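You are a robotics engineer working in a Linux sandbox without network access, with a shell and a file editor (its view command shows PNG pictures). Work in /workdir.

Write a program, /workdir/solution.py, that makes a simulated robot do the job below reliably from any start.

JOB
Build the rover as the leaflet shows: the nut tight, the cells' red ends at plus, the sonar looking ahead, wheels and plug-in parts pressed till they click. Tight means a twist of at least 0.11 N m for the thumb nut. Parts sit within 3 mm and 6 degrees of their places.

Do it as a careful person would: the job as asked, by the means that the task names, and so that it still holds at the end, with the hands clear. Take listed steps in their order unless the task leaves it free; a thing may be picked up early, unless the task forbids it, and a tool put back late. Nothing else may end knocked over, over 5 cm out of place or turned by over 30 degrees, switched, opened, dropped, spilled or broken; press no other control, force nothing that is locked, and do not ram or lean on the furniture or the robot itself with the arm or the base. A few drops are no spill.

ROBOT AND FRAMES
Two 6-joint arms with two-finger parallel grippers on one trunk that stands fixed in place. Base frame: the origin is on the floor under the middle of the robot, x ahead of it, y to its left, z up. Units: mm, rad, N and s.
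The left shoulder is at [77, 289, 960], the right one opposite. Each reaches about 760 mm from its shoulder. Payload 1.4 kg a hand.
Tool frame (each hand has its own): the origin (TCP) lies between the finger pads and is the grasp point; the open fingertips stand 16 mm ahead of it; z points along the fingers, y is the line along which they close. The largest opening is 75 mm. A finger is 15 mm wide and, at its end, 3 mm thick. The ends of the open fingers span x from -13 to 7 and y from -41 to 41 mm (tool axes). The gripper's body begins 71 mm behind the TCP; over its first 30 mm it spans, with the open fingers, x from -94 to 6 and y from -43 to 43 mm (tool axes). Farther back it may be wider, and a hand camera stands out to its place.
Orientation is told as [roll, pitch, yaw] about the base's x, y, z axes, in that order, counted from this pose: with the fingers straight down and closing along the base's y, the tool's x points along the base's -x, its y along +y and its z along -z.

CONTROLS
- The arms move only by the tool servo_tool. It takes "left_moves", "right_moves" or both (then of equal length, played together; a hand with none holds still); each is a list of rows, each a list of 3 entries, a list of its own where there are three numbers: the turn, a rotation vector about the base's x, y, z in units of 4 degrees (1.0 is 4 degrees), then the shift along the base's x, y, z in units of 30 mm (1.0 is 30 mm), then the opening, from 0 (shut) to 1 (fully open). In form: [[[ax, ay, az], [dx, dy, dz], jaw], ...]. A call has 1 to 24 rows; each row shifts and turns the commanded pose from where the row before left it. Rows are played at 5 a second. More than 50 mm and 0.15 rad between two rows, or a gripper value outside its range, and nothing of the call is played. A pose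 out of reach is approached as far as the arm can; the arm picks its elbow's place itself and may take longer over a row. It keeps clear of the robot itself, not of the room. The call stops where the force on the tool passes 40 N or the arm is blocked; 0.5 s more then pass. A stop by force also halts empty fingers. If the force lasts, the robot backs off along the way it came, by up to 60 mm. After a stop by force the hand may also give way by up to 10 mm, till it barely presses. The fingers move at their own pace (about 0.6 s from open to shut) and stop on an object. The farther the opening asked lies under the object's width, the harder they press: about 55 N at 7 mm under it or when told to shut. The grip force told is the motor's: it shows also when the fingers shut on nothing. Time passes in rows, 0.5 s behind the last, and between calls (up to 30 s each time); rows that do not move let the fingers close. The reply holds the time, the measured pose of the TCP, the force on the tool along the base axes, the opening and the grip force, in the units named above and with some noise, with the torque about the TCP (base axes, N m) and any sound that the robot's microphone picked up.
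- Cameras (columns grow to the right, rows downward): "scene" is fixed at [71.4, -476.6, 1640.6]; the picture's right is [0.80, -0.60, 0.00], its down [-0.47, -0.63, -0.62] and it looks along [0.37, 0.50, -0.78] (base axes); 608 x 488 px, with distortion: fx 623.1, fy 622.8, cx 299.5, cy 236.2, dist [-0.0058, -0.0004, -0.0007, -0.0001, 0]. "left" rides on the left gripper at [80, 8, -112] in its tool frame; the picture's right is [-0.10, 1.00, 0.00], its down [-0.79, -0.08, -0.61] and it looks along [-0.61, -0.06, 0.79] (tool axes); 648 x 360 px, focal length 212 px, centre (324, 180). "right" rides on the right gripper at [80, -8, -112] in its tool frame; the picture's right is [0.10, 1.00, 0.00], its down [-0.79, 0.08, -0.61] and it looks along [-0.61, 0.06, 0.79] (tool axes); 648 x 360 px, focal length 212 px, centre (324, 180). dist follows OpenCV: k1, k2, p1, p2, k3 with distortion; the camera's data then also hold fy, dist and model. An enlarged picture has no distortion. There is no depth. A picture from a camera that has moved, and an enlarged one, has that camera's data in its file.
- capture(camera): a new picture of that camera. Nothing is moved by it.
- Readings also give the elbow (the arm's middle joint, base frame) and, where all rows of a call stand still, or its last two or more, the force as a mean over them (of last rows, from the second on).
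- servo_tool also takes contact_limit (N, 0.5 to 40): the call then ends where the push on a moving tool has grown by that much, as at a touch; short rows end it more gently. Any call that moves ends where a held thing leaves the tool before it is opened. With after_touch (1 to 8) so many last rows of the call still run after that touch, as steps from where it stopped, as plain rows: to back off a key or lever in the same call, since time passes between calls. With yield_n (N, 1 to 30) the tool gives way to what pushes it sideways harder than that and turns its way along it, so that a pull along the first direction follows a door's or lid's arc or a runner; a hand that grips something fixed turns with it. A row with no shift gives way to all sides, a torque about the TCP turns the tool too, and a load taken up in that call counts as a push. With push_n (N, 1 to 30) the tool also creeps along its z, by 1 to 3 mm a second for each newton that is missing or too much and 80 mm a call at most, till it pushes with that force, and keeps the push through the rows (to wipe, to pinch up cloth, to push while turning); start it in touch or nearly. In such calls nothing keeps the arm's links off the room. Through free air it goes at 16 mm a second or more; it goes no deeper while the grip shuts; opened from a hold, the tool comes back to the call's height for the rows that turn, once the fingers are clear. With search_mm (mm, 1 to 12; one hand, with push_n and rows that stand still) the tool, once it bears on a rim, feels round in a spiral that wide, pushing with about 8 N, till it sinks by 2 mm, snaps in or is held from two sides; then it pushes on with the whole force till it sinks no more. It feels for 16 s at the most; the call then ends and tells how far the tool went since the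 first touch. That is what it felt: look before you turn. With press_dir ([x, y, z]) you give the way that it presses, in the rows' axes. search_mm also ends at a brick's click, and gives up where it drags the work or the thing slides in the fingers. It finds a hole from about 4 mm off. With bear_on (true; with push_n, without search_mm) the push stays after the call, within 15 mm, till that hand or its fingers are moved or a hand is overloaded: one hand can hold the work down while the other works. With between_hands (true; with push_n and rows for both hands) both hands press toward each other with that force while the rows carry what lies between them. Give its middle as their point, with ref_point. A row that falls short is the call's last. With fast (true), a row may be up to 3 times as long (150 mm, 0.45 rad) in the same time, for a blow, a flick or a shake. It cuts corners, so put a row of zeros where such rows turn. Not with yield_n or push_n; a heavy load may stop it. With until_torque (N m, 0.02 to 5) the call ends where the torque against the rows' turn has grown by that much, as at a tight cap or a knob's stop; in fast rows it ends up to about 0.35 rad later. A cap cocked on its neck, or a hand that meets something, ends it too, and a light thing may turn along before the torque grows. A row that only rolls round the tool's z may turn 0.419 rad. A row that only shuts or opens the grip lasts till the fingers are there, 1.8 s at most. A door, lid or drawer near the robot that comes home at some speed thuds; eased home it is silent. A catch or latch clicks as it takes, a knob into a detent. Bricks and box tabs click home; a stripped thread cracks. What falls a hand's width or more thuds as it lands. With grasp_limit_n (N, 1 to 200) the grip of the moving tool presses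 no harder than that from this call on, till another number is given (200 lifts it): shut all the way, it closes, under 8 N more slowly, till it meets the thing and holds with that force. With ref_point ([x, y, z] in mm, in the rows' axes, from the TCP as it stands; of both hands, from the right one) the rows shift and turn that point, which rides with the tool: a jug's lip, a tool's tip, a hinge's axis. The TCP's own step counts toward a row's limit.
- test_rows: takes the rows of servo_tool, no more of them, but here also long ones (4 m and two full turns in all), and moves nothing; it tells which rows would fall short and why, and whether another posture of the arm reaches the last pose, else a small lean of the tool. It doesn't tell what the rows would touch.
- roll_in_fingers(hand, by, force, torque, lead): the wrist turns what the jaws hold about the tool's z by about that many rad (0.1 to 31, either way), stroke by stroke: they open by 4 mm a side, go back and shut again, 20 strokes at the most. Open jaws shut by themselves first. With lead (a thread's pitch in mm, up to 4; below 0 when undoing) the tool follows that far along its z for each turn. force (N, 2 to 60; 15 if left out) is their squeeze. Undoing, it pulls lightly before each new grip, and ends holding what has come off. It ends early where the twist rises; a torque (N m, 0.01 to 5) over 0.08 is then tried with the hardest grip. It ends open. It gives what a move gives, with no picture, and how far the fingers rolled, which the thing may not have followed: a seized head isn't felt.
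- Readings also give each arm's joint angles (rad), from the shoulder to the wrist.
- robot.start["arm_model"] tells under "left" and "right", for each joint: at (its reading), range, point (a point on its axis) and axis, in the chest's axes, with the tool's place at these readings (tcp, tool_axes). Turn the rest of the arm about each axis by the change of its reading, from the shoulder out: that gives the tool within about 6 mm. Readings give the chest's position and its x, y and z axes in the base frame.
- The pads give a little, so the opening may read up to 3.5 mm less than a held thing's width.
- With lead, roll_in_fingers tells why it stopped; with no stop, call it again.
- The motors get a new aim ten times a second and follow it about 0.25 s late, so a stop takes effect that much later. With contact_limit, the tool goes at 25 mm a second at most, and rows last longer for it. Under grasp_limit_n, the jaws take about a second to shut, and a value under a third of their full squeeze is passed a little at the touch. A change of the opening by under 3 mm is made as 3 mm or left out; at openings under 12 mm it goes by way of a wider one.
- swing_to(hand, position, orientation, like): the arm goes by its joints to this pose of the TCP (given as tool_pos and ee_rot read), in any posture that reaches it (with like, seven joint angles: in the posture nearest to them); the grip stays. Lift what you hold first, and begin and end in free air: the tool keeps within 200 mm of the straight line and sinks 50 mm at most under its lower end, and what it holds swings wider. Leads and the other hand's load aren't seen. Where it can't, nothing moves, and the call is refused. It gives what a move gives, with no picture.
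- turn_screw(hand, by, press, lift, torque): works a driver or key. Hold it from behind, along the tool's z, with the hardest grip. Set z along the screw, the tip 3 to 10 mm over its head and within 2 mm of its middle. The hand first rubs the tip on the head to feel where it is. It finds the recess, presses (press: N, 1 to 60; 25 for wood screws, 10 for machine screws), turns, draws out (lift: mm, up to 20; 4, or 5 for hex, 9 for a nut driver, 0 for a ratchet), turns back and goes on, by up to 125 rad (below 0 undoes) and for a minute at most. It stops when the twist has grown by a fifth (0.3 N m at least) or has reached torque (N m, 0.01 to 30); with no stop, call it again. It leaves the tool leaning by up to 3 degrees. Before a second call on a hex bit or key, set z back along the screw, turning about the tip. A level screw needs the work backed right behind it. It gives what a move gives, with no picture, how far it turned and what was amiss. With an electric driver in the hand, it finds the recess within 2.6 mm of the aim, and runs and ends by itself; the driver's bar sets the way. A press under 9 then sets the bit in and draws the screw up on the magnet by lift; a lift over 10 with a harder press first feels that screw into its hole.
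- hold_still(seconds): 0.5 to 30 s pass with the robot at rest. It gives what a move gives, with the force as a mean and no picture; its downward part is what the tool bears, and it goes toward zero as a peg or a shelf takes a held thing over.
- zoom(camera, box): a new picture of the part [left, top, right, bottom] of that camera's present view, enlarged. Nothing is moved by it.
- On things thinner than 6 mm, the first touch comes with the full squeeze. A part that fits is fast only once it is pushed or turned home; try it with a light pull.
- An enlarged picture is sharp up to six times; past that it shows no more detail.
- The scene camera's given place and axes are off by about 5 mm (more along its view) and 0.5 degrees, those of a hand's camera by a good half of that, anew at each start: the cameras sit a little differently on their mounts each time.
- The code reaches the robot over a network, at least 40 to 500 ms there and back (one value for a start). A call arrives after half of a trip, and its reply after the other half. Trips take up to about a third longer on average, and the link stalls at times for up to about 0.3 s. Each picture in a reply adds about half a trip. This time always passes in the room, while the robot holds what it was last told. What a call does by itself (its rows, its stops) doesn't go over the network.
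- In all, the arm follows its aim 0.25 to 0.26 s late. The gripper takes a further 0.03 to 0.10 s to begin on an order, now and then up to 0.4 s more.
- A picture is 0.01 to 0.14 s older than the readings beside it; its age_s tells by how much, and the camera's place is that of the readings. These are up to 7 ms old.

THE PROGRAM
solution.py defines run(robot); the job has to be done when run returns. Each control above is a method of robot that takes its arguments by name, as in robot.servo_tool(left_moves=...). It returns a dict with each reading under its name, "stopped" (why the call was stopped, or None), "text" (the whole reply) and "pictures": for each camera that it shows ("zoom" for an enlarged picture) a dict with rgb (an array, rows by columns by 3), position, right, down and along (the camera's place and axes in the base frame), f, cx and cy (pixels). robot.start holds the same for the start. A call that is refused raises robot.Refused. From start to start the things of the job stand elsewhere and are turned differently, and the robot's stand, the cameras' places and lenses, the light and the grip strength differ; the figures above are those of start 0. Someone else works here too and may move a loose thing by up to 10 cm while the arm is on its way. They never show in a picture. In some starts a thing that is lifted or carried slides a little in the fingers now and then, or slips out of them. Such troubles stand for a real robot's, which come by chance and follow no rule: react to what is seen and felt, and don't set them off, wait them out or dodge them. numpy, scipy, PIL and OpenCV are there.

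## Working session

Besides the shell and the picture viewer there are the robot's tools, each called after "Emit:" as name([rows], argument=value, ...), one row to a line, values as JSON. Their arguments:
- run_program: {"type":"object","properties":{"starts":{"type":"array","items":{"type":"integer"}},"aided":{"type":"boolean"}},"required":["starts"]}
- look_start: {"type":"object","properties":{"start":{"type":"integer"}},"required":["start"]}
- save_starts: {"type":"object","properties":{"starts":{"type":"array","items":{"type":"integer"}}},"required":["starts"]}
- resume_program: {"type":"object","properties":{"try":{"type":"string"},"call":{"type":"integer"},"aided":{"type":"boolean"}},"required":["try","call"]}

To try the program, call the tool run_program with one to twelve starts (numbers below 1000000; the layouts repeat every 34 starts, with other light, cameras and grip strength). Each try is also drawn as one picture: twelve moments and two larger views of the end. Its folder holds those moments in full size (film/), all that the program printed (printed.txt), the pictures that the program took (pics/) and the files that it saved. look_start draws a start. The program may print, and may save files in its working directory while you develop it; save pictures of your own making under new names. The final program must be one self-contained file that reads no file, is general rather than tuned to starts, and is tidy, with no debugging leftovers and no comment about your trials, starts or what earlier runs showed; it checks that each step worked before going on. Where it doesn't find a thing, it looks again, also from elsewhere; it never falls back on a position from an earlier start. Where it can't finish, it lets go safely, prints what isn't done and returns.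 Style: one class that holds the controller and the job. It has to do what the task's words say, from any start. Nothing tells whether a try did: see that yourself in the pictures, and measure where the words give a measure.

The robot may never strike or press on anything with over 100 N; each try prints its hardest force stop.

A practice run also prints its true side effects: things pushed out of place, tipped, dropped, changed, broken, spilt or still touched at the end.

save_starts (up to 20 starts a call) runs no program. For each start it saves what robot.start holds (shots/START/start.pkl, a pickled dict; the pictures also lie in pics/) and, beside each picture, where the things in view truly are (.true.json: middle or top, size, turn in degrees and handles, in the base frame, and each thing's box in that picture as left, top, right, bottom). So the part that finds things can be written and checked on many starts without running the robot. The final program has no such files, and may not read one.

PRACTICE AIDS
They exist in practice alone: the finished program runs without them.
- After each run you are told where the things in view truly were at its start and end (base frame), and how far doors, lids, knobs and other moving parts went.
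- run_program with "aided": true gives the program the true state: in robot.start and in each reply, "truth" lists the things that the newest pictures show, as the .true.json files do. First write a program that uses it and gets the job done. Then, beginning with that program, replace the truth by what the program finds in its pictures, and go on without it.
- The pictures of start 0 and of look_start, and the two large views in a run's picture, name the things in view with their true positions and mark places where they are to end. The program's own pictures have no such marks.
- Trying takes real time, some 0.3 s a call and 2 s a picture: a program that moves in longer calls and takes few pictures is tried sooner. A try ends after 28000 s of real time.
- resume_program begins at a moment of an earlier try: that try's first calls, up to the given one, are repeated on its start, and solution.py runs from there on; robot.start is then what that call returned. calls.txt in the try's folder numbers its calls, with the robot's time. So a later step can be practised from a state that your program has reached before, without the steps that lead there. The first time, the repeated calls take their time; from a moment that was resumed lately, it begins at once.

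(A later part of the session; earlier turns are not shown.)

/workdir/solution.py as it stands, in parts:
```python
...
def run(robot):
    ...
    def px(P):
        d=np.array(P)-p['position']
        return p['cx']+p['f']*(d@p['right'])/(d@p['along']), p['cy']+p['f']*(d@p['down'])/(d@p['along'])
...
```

View /workdir/tmp/a.png

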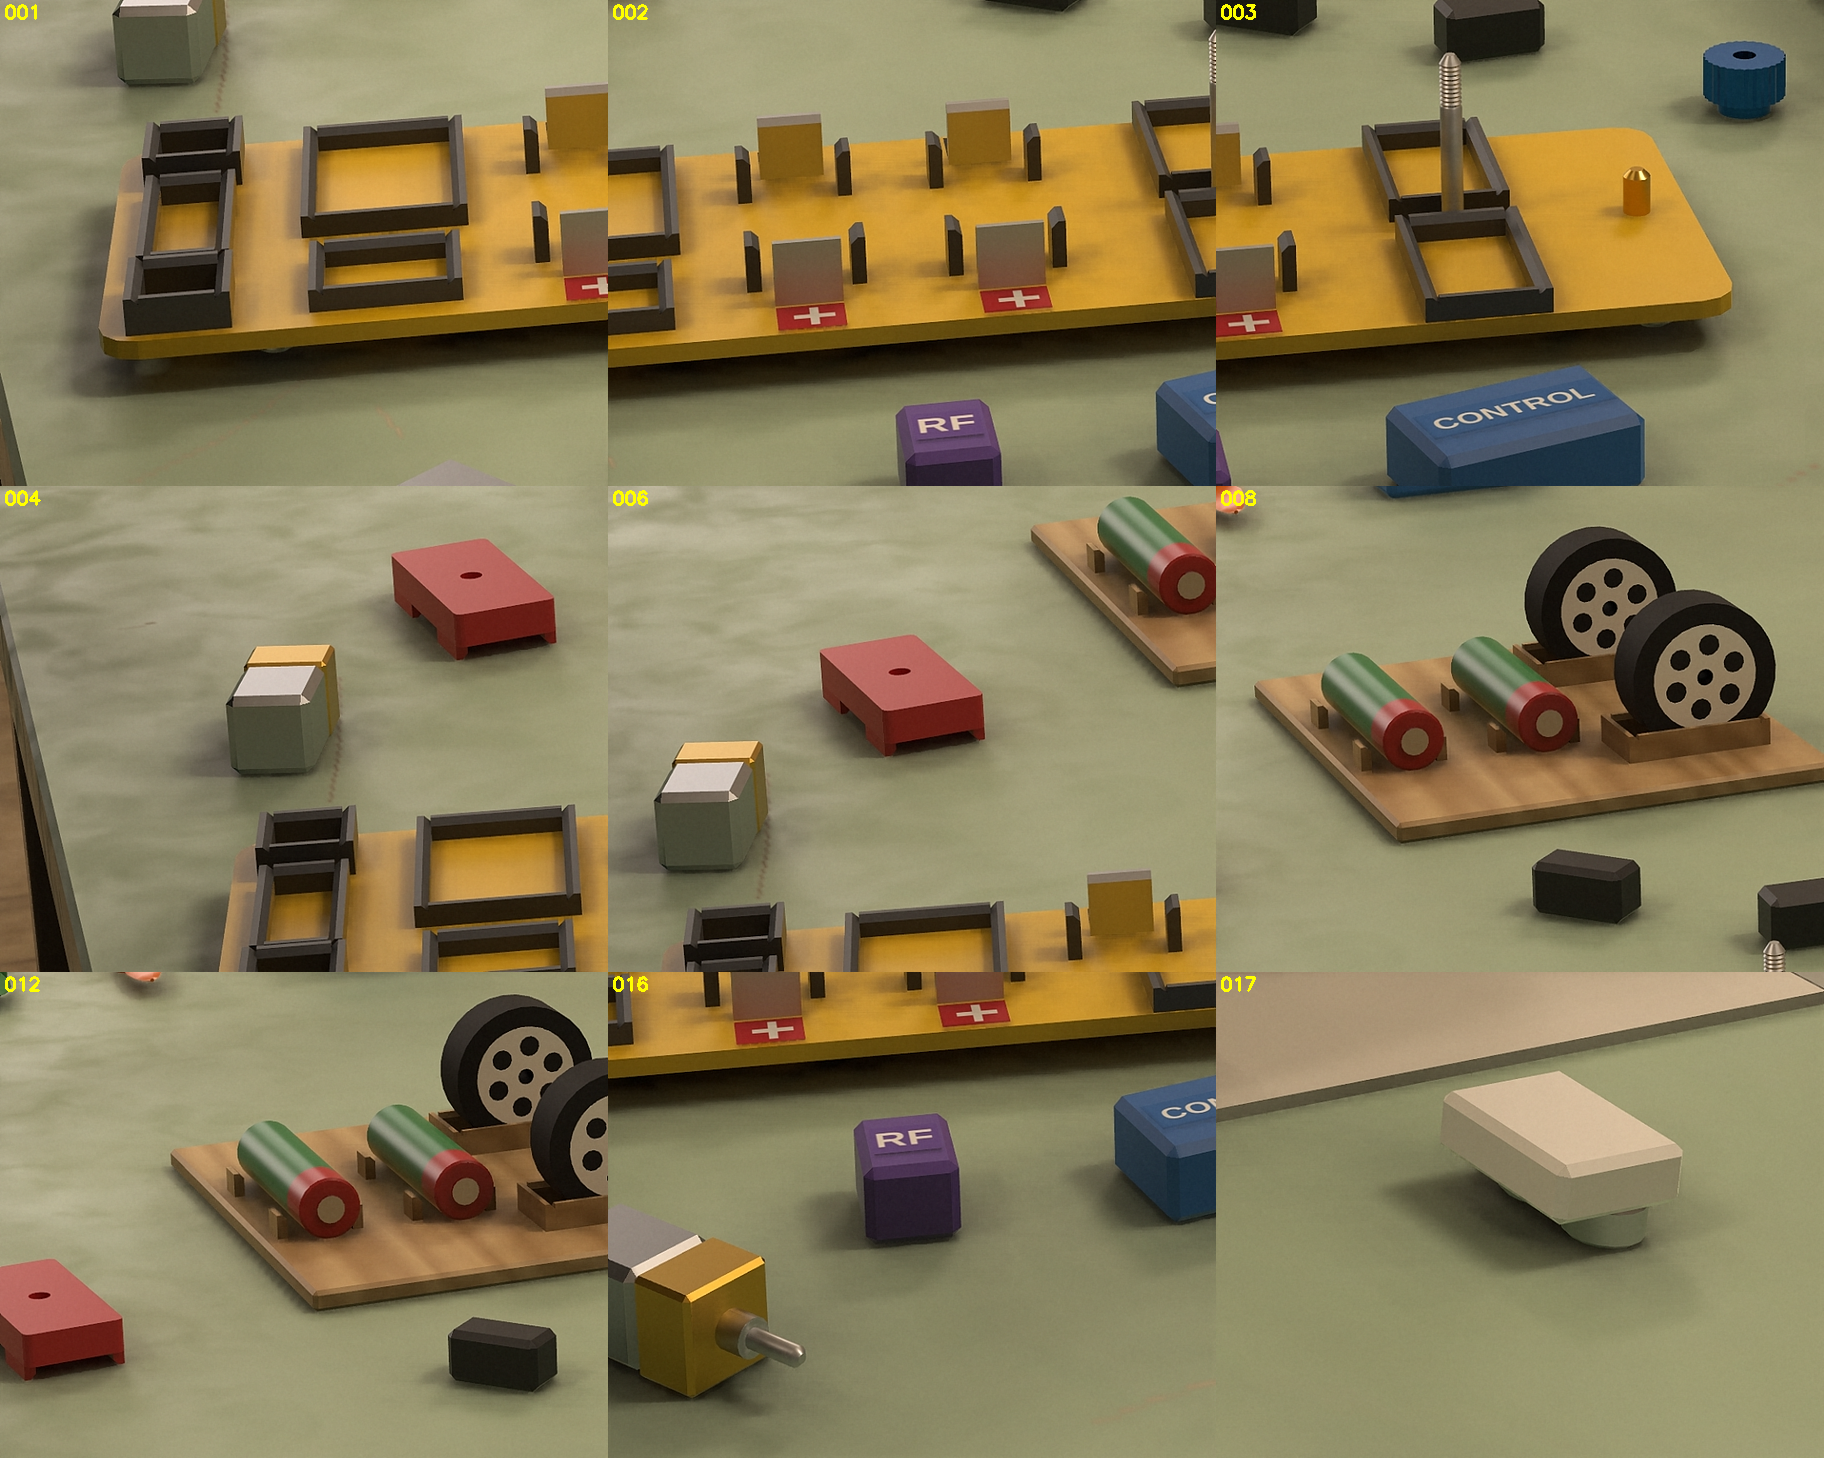

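```bash
cd /workdir; cat > dev.py <<'EOF'
import cv2, json, numpy as np
from scipy.spatial.transform import Rotation as Rot
def load(path):
    d=json.load(open(path[:-4]+'.json')); d['rgb']=cv2.imread(path)[:,:,::-1].copy(); return d
def camT(p):
    T=np.eye(4); R=np.array([p['right'],p['down'],p['along']]).T
    u,s,vt=np.linalg.svd(R); T[:3,:3]=u@vt; T[:3,3]=p['position']; return T
def pose(x,y,z,yaw):
    T=np.eye(4); T[:3,:3]=Rot.from_euler('z',yaw,degrees=True).as_matrix(); T[:3,3]=x,y,z; return T
def proj(p,P,T=None):
    T=camT(p) if T is None else T
    d=(np.asarray(P,float)-T[:3,3])@T[:3,:3]
    return np.stack([p['cx']+p['f']*d[...,0]/d[...,2],p['cy']+p['f']*d[...,1]/d[...,2]],-1)
def rect(p,T,xr,yr,s,axes=(0,1),c=0,Tc=None):
    """picture on the plane (axes) of frame T at coordinate c of the third axis"""
    xs=np.arange(xr[0],xr[1],1/s); ys=np.arange(yr[1],yr[0],-1/s)
    X,Y=np.meshgrid(xs,ys); P=np.full(X.shape+(3,),float(c)); P[...,axes[0]]=X; P[...,axes[1]]=Y
    uv=proj(p,P@T[:3,:3].T+T[:3,3],Tc).astype(np.float32)-0.5
    return cv2.remap(p['rgb'],uv[...,0],uv[...,1],cv2.INTER_CUBIC)[:,:,::-1].copy()
def grid(im,xr,yr,s,step=10):
    o=im.copy()
    for x in np.arange(np.ceil(xr[0]/step)*step,xr[1],step):
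        u=int(round((x-xr[0])*s)); cv2.line(o,(u,0),(u,im.shape[0]),(255,255,0),1); cv2.putText(im,'%d'%x,(u+2,12),0,0.4,(0,0,255),1); cv2.putText(o,'%d'%x,(u+2,12),0,0.4,(0,0,255),1)
    for y in np.arange(np.ceil(yr[0]/step)*step,yr[1],step):
        v=int(round((yr[1]-y)*s)); cv2.line(o,(0,v),(im.shape[1],v),(255,255,0),1); cv2.putText(im,'%d'%y,(2,v-2),0,0.4,(0,0,255),1); cv2.putText(o,'%d'%y,(2,v-2),0,0.4,(0,0,255),1)
    return cv2.addWeighted(im,0.6,o,0.4,0)
EOF
python3 - <<'EOF'
from dev import *
T=pose(434,59,740,-91)
xr=(-70,70); yr=(-140,140); s=6
ims=[rect(load(f'runs/006_start25/pics/00{i}_zoom.png'),T,xr,yr,s,c=16) for i in (1,2,3)]
im=ims[1].copy()
for k in (0,2):
    m=cv2.erode((ims[k].sum(2)>0).astype(np.uint8),np.ones((9,9)))>0; im[m]=ims[k][m]
cv2.imwrite('tmp/a.png',grid(im,xr,yr,s))
EOF
```

```text
(no output)
```

View /workdir/tmp/a.png

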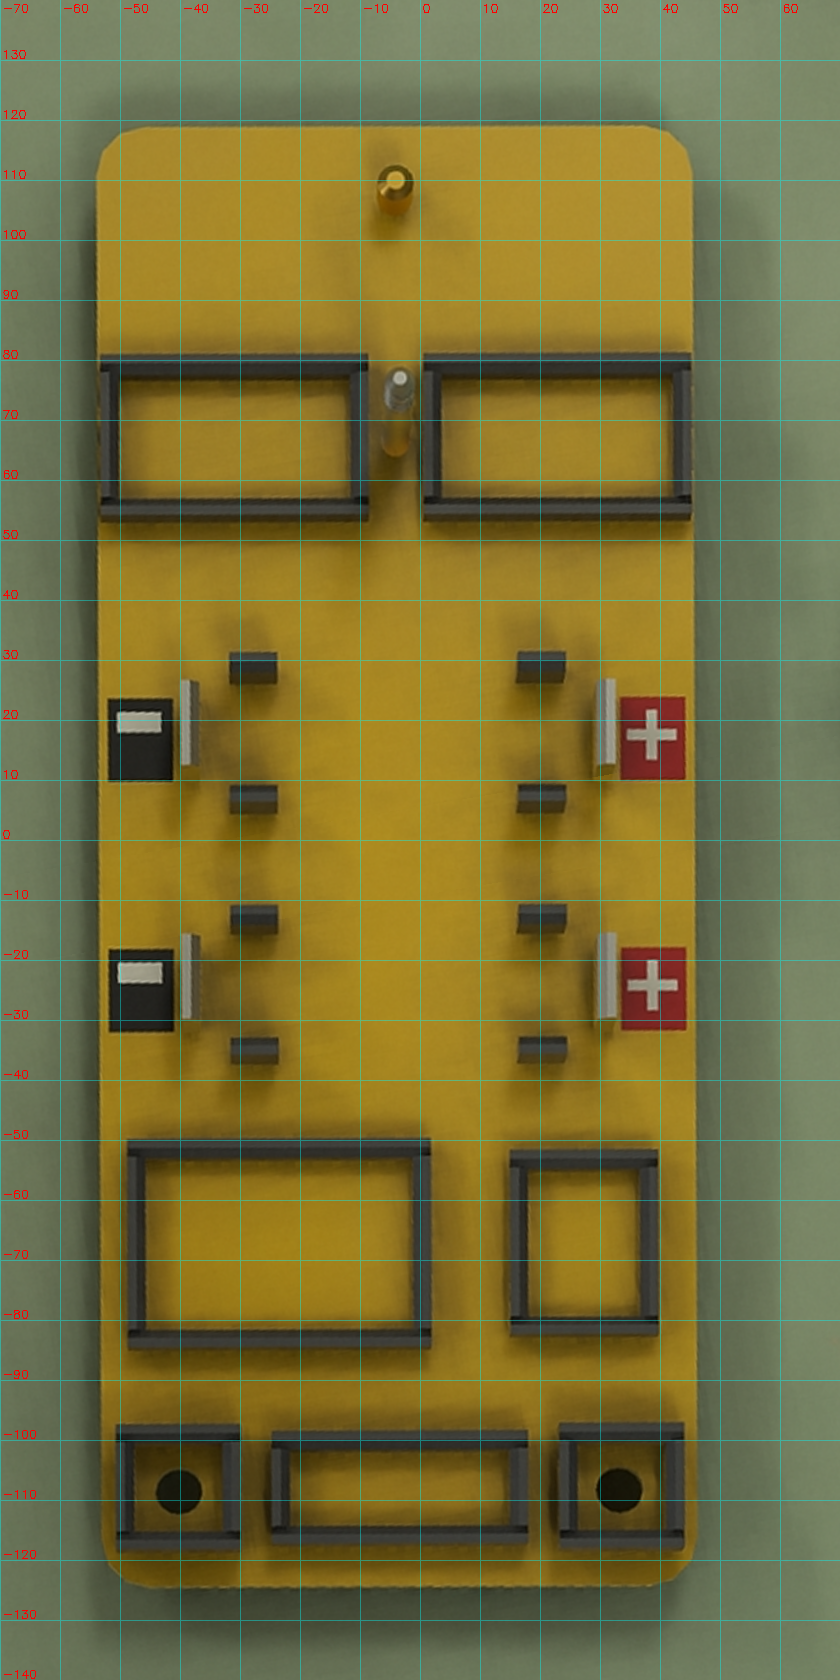

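```bash
cd /workdir; cat > solution.py <<'EOF'
import numpy as np, pickle, cv2, os, sys, time
from scipy.spatial.transform import Rotation as Rot
def run(robot):
    log=[]; Z=[0,0,0]
    rng=np.random.default_rng(0)
    def rec(kind,arg,r):
        log.append((kind,arg,{k:v for k,v in r.items() if k not in('pictures','text')}))
    ch=[t for t in robot.start['truth'] if t['name']=='rover chassis'][0]['centre']
    rec('start',None,robot.start)
    P=[ch[0]-20,ch[1],860]
    r=robot.swing_to(hand='right',position=P,orientation=[0,0,0]); rec('swing',P,r); print(r['text'][:300])
    for i in range(3): rec('hold',None,robot.hold_still(seconds=1))
    c=np.zeros(6)
    for i in range(80):
        n=np.r_[rng.normal(0,0.015,3),rng.normal(0,4,3)]
        d=n-c; c=n
        rows=[[(d[:3]/np.radians(4)).tolist(),(d[3:]/30).tolist(),1]]
        rec('move',rows,robot.servo_tool(right_moves=rows))
        rec('hold',None,robot.hold_still(seconds=0.5))
        if i%4==0:
            rec('hold',None,robot.hold_still(seconds=2))
            r=robot.zoom(camera='right',box=[162,10,486,190]); rec('pic',None,r)
    pickle.dump(log,open('log.pkl','wb'))
    print('done')
EOF
```

```text
(no output)
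```

Emit:
run_program(starts=[9], aided=true)

```text
start 9: the program ran to its end; ended at 251 s after 204 calls; force stops 0; side effects: none; picture: runs/007_start9/film.png
truly, at the start (base frame, mm): rover chassis middle [388.0, -113.0, 766.0], turned -90.0 degrees; gear motor middle [378.0, -10.0, 750.0], turned -119.0 degrees; gear motor middle [396.0, -234.0, 750.0], turned -111.0 degrees; motor clamp middle [277.0, 3.0, 746.0], turned -155.0 degrees; rover wheel middle [429.0, 190.0, 768.0], turned -152.0 degrees; round cell middle [411.0, 135.0, 755.0], turned -62.0 degrees; line sensor middle [463.0, -272.0, 747.0], turned 39.0 degrees; rover wheel middle [467.0, 120.0, 768.0], turned -152.0 degrees; round cell middle [376.0, 116.0, 755.0], turned -62.0 degrees; line sensor middle [256.0, -265.0, 747.0], turned -130.0 degrees; thumb nut middle [472.0, -12.0, 747.0], turned -114.0 degrees; rover controller middle [401.0, -415.0, 748.0], turned 51.0 degrees; radio module middle [284.0, -218.0, 748.0], turned 119.0 degrees; sonar module middle [467.0, -225.0, 750.0], turned 177.0 degrees; tail lamp middle [304.0, -261.0, 748.0], turned -171.0 degrees; small propeller middle [307.0, 495.0, 746.0], turned -89.0 degrees
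truly, at the end (base frame, mm): rover chassis middle [388.0, -113.0, 766.0], turned -90.0 degrees; gear motor middle [378.0, -10.0, 750.0], turned -119.0 degrees; gear motor middle [396.0, -234.0, 750.0], turned -111.0 degrees; motor clamp middle [277.0, 3.0, 746.0], turned -155.0 degrees; rover wheel middle [429.0, 190.0, 768.0], turned -152.0 degrees; round cell middle [411.0, 135.0, 755.0], turned -62.0 degrees; line sensor middle [463.0, -272.0, 747.0], turned 39.0 degrees; rover wheel middle [467.0, 120.0, 768.0], turned -152.0 degrees; round cell middle [376.0, 116.0, 755.0], turned -62.0 degrees; line sensor middle [256.0, -265.0, 747.0], turned -130.0 degrees; thumb nut middle [472.0, -12.0, 747.0], turned -114.0 degrees; rover controller middle [401.0, -415.0, 748.0], turned 51.0 degrees; radio module middle [284.0, -218.0, 748.0], turned 119.0 degrees; sonar module middle [467.0, -225.0, 750.0], turned 177.0 degrees; tail lamp middle [304.0, -261.0, 748.0], turned -171.0 degrees; small propeller middle [307.0, 495.0, 746.0], turned -89.0 degrees
clock: 1.2
left_tool_pos: [312.6, 360.9, 958.0]
left_ee_rot: [0.003, 0.014, 0.014]
left_wrist_force: [-0.5, 0.0, 0.5]
left_moment: [0.02, -0.05, -0.03]
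left_width: 75.0
left_grasp_force: 0.0
left_joint angles: [-0.201, 0.133, 0.0, 1.773, 1.25, 1.576, -0.187]
left_elbow: [113.9, 311.0, 1222.1]
right_
done
```

```bash
cd /workdir; ls runs runs/007_start9; cat > kin.py <<'EOF'
import numpy as np
from scipy.spatial.transform import Rotation as Rot
DOWN=np.diag([-1.,1,-1])
J6=[0,1,3,4,5,6]
class Kin:
    def __init__(s,start,side):
        m=start['arm_model'][side]
        C=np.array(start['chest axes']).T; c=np.array(start['chest position'])
        s.q0=np.array(m['at'])[J6]; s.range=np.array(m['range'])[J6]
        s.pt=np.array(m['point'])[J6]@C.T+c; s.ax=np.array(m['axis'])[J6]@C.T
        s.ax/=np.linalg.norm(s.ax,axis=1)[:,None]
        s.T0=np.eye(4); u,_,vt=np.linalg.svd(C@np.array(m['tool_axes']).T); s.T0[:3,:3]=u@vt; s.T0[:3,3]=C@m['tcp']+c
    def fk(s,q,jac=False):
        T=np.eye(4); A=[];P=[]
        for i in range(6):
            A.append(T[:3,:3]@s.ax[i]); P.append(T[:3,:3]@s.pt[i]+T[:3,3])
            E=np.eye(4); E[:3,:3]=Rot.from_rotvec(s.ax[i]*(q[i]-s.q0[i])).as_matrix(); E[:3,3]=s.pt[i]-E[:3,:3]@s.pt[i]
            T=T@E
        T=T@s.T0
        if not jac: return T
        A=np.array(A);P=np.array(P)
        return T,np.vstack([np.cross(A,T[:3,3]-P).T,A.T])
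    def ik(s,G,q):
        q=np.array(q,float)
        for i in range(30):
            T,J=s.fk(q,True)
            e=np.r_[G[:3,3]-T[:3,3],Rot.from_matrix(G[:3,:3]@T[:3,:3].T).as_rotvec()]
            d=np.linalg.solve(J,e); q+=d*min(1,0.4/max(1e-9,abs(d).max()))
            if abs(d).max()<1e-7: break
        return q
def toolT(r,side):
    T=np.eye(4); T[:3,:3]=Rot.from_euler('xyz',r[side+'_ee_rot']).as_matrix()@DOWN; T[:3,3]=r[side+'_tool_pos']; return T
EOF
python3 - <<'EOF'
import pickle,numpy as np
from kin import *
np.set_printoptions(precision=1,suppress=True,linewidth=200)
log=pickle.load(open('runs/007_start9/log.pkl','rb'))
K=Kin(log[0][2],'right')
C=np.eye(4); C[:3,:3]=DOWN; C[:3,3]=log[1][1]
qp=None
for kind,arg,r in log[1:60]:
    if kind=='move':
        C[:3,:3]=Rot.from_rotvec(np.array(arg[0][0])*np.radians(4)).as_matrix()@C[:3,:3]; C[:3,3]+=np.array(arg[0][1])*30
    if kind=='pic': continue
    qr=np.array(r['right_joint angles'])[J6]; T=toolT(r,'right')
    q=K.ik(T,qr); qc=K.ik(C,qr)
    print(kind,'cmd-q',(qc-q)*1e3,'dq',(q-qp)*1e3 if qp is not None else '', 'read-q',(qr-q)*1e3,np.array(r.get('right_mean force',[0])))
    qp=q
EOF
```

```text
runs:
003_start0
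004_start9
005_start9
006_start14
006_start25
007_start9

runs/007_start9:
calls.txt
film
film.png
log.pkl
pics
printed.txt
solution.py
swing cmd-q [-10.2  10.8 -26.6  -8.9   4.1  40.9] dq  read-q [ 0.8 -0.5  0.7  0.6 -0.7  1.8] [0]
hold cmd-q [ -7.3   9.9 -18.2  -1.4   5.1   8.7] dq [-2.9  0.9 -8.4 -7.5 -1.  32.2] read-q [0.7 0.6 0.  1.  0.3 0.6] [-1.9 -0.7 -0.4]
hold cmd-q [ -7.1   9.4 -17.   -2.2   5.1   9. ] dq [-0.2  0.5 -1.2  0.7  0.  -0.2] read-q [0.9 0.1 1.3 0.3 0.3 0.9] [-1.9 -0.5 -0. ]
hold cmd-q [ -6.8   8.9 -15.8  -2.9   5.1   9.2] dq [-0.2  0.5 -1.2  0.7  0.  -0.2] read-q [ 1.2 -0.4  2.5 -0.4  0.3  1.1] [-1.8 -0.6 -0.3]
move cmd-q [-5.8  4.6 -9.1 -3.4  4.2 -4.4] dq [-5.7 -1.5 -3.8  0.9  0.1 -0.6] read-q [-0.2  1.1  1.3 -0.3  0.2 -0.3] [0]
hold cmd-q [-5.5  3.9 -8.1 -3.8  4.2 -4.1] dq [-0.2  0.6 -1.   0.4  0.  -0.2] read-q [ 0.1  0.5  2.3 -1.7  0.2 -0. ] [-1.2 -0.2 -0.2]
hold cmd-q [-5.5  5.2 -9.4 -2.   3.3 -4.1] dq [-0.1 -1.3  1.3 -1.7  0.9 -0.1] read-q [ 0.1  1.8 -1.   0.1 -0.7  0. ] [-1.3 -0.5 -0.3]
move cmd-q [ -4.1  -7.4  12.3  -9.  -12.2   8.5] dq [-7.5  0.6  5.8 -2.6 -7.7  1.5] read-q [ 0.6 -0.8  2.2  0.7 -0.1  0.5] [0]
hold cmd-q [-3.7 -7.5 10.9 -8.2 -9.5  8.9] dq [-0.4  0.1  1.4 -0.7 -2.7 -0.4] read-q [ 1.  -0.9  1.7 -0.6  0.6  0.9] [1.4 1.2 0.1]
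move cmd-q [ 10.7   8.4 -12.8   5.4  19.6  15.8] dq [ 6.7  0.6  0.4  3.3 26.9 22.7] read-q [ 1.4  0.5  0.3  0.1 -0.3 -0.7] [0]
hold cmd-q [ 9.3  7.  -9.7  3.3 13.   9.4] dq [ 1.4  1.4 -3.1  2.1  6.6  6.4] read-q [-0.  -0.9  1.5 -2.   0.1 -0.2] [-1.8 -1.2 -0.6]
move cmd-q [ -6.1  21.2 -12.1  14.6 -13.6 -11.2] dq [-12.5   9.  -42.5   7.6 -18.  -24.6] read-q [-0.5  0.   2.   0.3 -1.  -0.6] [0]
hold cmd-q [ -4.8  21.6 -13.7  12.3  -9.5  -5.9] dq [-1.3 -0.5  1.6  2.4 -4.1 -5.3] read-q [-0.3  0.5 -1.6  2.  -0.8 -0.3] [-2.5 -1.   0.1]
move cmd-q [  2.7 -23.1  14.2 -18.5  -9.    9.9] dq [  4.    1.1  40.9 -10.8  -0.6   4.9] read-q [ 0.8 -2.6  1.5 -1.3 -0.3 -0.2] [0]
hold cmd-q [  2.2 -21.6  11.9 -10.2  -9.6  10.3] dq [ 0.5 -1.5  2.3 -8.3  0.6 -0.4] read-q [ 0.2 -1.1  1.2  0.1 -1.9  0.2] [2.4 0.9 0.1]
hold cmd-q [  2.8 -20.4  10.1  -8.6  -7.9  10.9] dq [-0.6 -1.1  1.8 -1.6 -1.8 -0.6] read-q [ 0.9  0.1 -0.6  1.7 -0.1  0.8] [ 1.9  0.9 -0.1]
move cmd-q [  5.8  10.  -16.7  13.2  11.3   6. ] dq [  8.5   1.2 -26.4   9.3   8.4   7.5] read-q [-0.6  0.9 -0.2  0.4 -1.5 -0.7] [0]
hold cmd-q [  5.5   9.  -14.7   9.5  10.4   5.8] dq [ 0.3  0.9 -2.   3.7  0.8  0.3] read-q [-0.9 -0.1  1.7 -1.3 -1.3  0.1] [-1.2 -0.9 -0.5]
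move cmd-q [ -5.5   5.2 -17.3  12.8   7.1 -17.4] dq [ -7.2   0.1 -10.7  11.9  -1.8  -9.2] read-q [ 1.3 -2.2  1.5 -1.2  0.5  1.2] [0]
hold cmd-q [ -5.6   6.5 -16.3  10.6   7.1 -15.5] dq [ 0.1 -1.2 -1.   2.2  0.  -1.9] read-q [ 1.2 -1.   0.5  0.6  0.5  1.2] [-2.  -0.3 -0.3]
move cmd-q [  2.9  -3.5  -4.    5.4 -18.7   3.8] dq [ 9.5  1.2 -3.3  2.8 -7.2  6.5] read-q [-0.2 -2.2  2.8 -2.2 -0.3 -0.3] [0]
hold cmd-q [  1.7  -2.3  -5.7   6.  -12.    4.5] dq [ 1.2 -1.2  1.7 -0.6 -6.7 -0.7] read-q [ 0.5 -1.   1.1  0.4  0.4  0.4] [-0.7 -0.8 -0.4]
move cmd-q [ -5.4 -12.5   5.   -7.  -12.9  -8.9] dq [ -5.7  -1.   30.5 -12.7  -8.8  -0.8] read-q [ 1.2 -0.  -0.4  0.1 -0.8 -0.8] [0]
hold cmd-q [ -4.8 -12.2   4.7  -7.8  -8.   -8.3] dq [-0.6 -0.3  0.3  0.8 -4.9 -0.6] read-q [-0.2  0.3 -0.7 -0.8 -0.8 -0.2] [ 1.   0.8 -0.3]
hold cmd-q [ -3.9 -12.8   5.4  -8.4  -6.6  -7.4] dq [-0.9  0.6 -0.7  0.6 -1.3 -0.9] read-q [ 0.7 -0.3  0.  -1.3  0.5  0.7] [ 0.8  0.7 -0. ]
move cmd-q [ -4.1  16.7 -13.7  -1.6  15.2  -6.3] dq [  0.7   1.4 -10.7   1.3  25.7  -1.2] read-q [-0.   0.3  0.7 -0.6 -1.2  0.9] [0]
hold cmd-q [ -3.5  17.3 -12.1  -1.1  11.6  -6.7] dq [-0.6 -0.6 -1.6 -0.5  3.6  0.4] read-q [ 0.6  0.9  0.3 -0.1 -0.8 -1.5] [-2.6 -1.  -0. ]
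move cmd-q [  5.1 -14.7  13.5 -16.1   6.4  -6.7] dq [ 12.3   1.4  12.  -18.7   5.    1.3] read-q [ 0.3 -0.5  2.2 -0.5 -0.8 -0.8] [0]
hold cmd-q [  3.3 -14.1  12.6 -10.5   5.8  -6.5] dq [ 1.8 -0.6  0.9 -5.6  0.5 -0.2] read-q [-1.5 -1.9  1.4  0.2  0.7  0.4] [1.6 0.7 0.2]
move cmd-q [ -5.4 -24.2  12.4   7.  -16.9  -4.5] dq [ -5.9  -1.6   9.7   3.1 -21.7   0.1] read-q [-0.6 -0.3  0.7  0.1 -0.6 -0.7] [0]
hold cmd-q [ -5.9 -23.5  12.2   4.4 -12.4  -4. ] dq [ 0.5 -0.7  0.2  2.6 -4.5 -0.5] read-q [-1.1  0.3  0.5 -0.6 -1.1 -0.2] [ 1.6  0.8 -0.7]
move cmd-q [ -4.1 -31.   15.4 -11.9   8.2 -12.1] dq [-1.7 -6.3  8.6 -3.   0.6 -9.7] read-q [ 0.6 -0.4 -0.1 -1.6 -0.7 -1.5] [0]
hold cmd-q [ -4.1 -31.   15.4 -11.9   8.2  -8.1] dq [-0.   0.  -0.   0.1  0.  -4. ] read-q [ 0.6 -0.4 -0.1 -1.7 -0.8  0.5] [ 2.4  1.3 -0. ]
hold cmd-q [ -3.8 -30.7  15.4 -12.2   8.2  -7.9] dq [-0.2 -0.3  0.1  0.2  0.  -0.2] read-q [ 0.8 -1.1 -0.1 -1.9  1.2  0.8] [ 2.2  1.4 -0.1]
move cmd-q [ -8.2  26.  -16.7  15.1   3.8   8.1] dq [ -1.1   1.2 -18.    6.   -1.3   2.9] read-q [-0.   0.7 -1.2 -0.9  0.5 -0.2] [0]
hold cmd-q [ -7.9  22.2 -15.4  11.3   2.5   8.5] dq [-0.3  3.8 -1.3  3.8  1.3 -0.3] read-q [ 0.3  0.9  0.2 -0.7 -0.8  0.2] [-2.4 -1.   0.1]
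move cmd-q [ -7.1  16.3 -20.9  25.4  14.9   4. ] dq [ -1.2   6.2 -45.2  27.5  14.8  -1.3] read-q [ 0.5 -0.2  0.4  1.8  0.4 -0.6] [0]
hold cmd-q [ -5.9  15.8 -19.5  17.2  11.8   5.2] dq [-1.2  0.5 -1.5  8.2  3.1 -1.2] read-q [ 1.7 -0.7 -0.1 -0.4  1.3  0.6] [-2.4 -0.7 -0.3]
move cmd-q [-1.3  3.4 14.   2.7 -6.6  8.7] dq [ 3.9  0.4 -0.6 -0.7 -1.8 19.9] read-q [ 0.8 -1.1  0.4  0.3  1.1  0.7] [0]
hold cmd-q [-2.   3.1 14.   3.  -6.5  7. ] dq [ 0.7  0.2  0.  -0.3 -0.   1.7] read-q [ 0.1 -1.3  0.4  0.6  1.1  0. ] [0.8 0.2 0.5]
move cmd-q [  2.4 -30.8   7.2 -16.8   0.4  13.2] dq [  3.7  -3.7  60.7 -28.2   2.3  15.5] read-q [ 0.4  0.4  0.7 -0.2 -1.2  0.5] [0]
hold cmd-q [  2.5 -24.2   5.1  -2.    2.3   9.2] dq [ -0.1  -6.6   2.1 -14.8  -1.9   4. ] read-q [ 0.6  0.  -1.3  0.6  0.7  0.5] [ 2.4  1.1 -0.2]
hold cmd-q [  2.3 -24.5   5.5  -2.9   2.8  11. ] dq [ 0.2  0.3 -0.3  0.9 -0.5 -1.8] read-q [ 0.3 -0.3  1.  -0.3  1.2  2.3] [2.3 0.9 0. ]
move cmd-q [  0.1 -27.4   9.4  -8.4   7.7 -10.5] dq [ -2.9  -3.7  11.2  -7.4   2.4 -16.9] read-q [-0.7  0.4 -0.2  0.1  0.7  1.2] [0]
hold cmd-q [  0.5 -26.7   9.8  -7.7   8.9  -7.2] dq [-0.4 -0.7 -0.4 -0.8 -1.3 -3.4] read-q [ 1.6 -0.9  0.2 -1.1  2.  -0.4] [ 2.4  1.4 -0.4]
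move cmd-q [  1.1  27.  -20.1  24.9   9.7   7.3] dq [  3.4   0.9 -45.   22.3  16.3  11.4] read-q [ 0.2  0.2  0.2  1.6 -0.3 -1.9] [0]
hold cmd-q [  1.5  24.6 -18.7  14.2   7.    3.6] dq [-0.4  2.4 -1.4 10.7  2.7  3.7] read-q [ 0.6 -1.3 -0.4  0.8 -0.   0.5] [-1.9 -1.4 -0.1]
move cmd-q [ -0.6   5.   -4.5 -11.4 -14.  -14.5] dq [ -2.5  -1.8   0.3  -3.9  -9.7 -16.6] read-q [-0.9  0.6 -0.7 -0.2 -0.3 -0.9] [0]
hold cmd-q [ -0.4   4.1  -3.  -12.4 -10.4 -11.3] dq [-0.2  0.9 -1.5  0.9 -3.6 -3.2] read-q [-0.6 -0.3  0.7 -1.2  1.3 -0.7] [-1.  -0.4  0.1]
move cmd-q [ -4.2  -3.1   7.8 -12.8 -10.4   2.2] dq [ -2.    0.4  37.  -20.1 -12.4   1. ] read-q [-0.7 -0.7  0.8 -0.1  1.7 -0.7] [0]
hold cmd-q [-3.1 -2.7  8.1 -7.2 -9.2  3.3] dq [-1.1 -0.4 -0.3 -5.6 -1.2 -1. ] read-q [ 0.4 -0.2  1.1 -1.5  0.9  0.3] [1.2 0.7 0.3]
hold cmd-q [-3.  -2.3  7.1 -6.6 -9.2  3.4] dq [-0.1 -0.4  1.  -0.6  0.  -0.1] read-q [ 0.5  0.1  2.1 -0.9  0.9  0.4] [1.1 0.7 0.2]
move cmd-q [-0.8 -4.  -9.  13.8 14.4  8.5] dq [ 0.8  0.6 -1.4  5.9  9.7  7.8] read-q [-0.4 -1.5  1.5 -1.8  1.3 -0.4] [0]
```

```bash
cd /workdir
python3 - <<'EOF'
from dev import *
# side view of start 14 on the plane x=0 (stud, peg) and x=50 (edge)
T=pose(339,-85,740,-100)
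ims=[]
for c in (0,50):
    xr=(-135,135); yr=(-15,65); s=7
    L=[rect(load(f'runs/006_start14/pics/00{i}_zoom.png'),T,xr,yr,s,axes=(1,2),c=c) for i in (1,2,3)]
    im=L[1].copy()
    for k in (0,2):
        m=cv2.erode((L[k].sum(2)>0).astype(np.uint8),np.ones((9,9)))>0; im[m]=L[k][m]
    ims.append(grid(im,xr,yr,s))
cv2.imwrite('tmp/a.png',np.vstack(ims))
EOF
```

```text
(no output)
```

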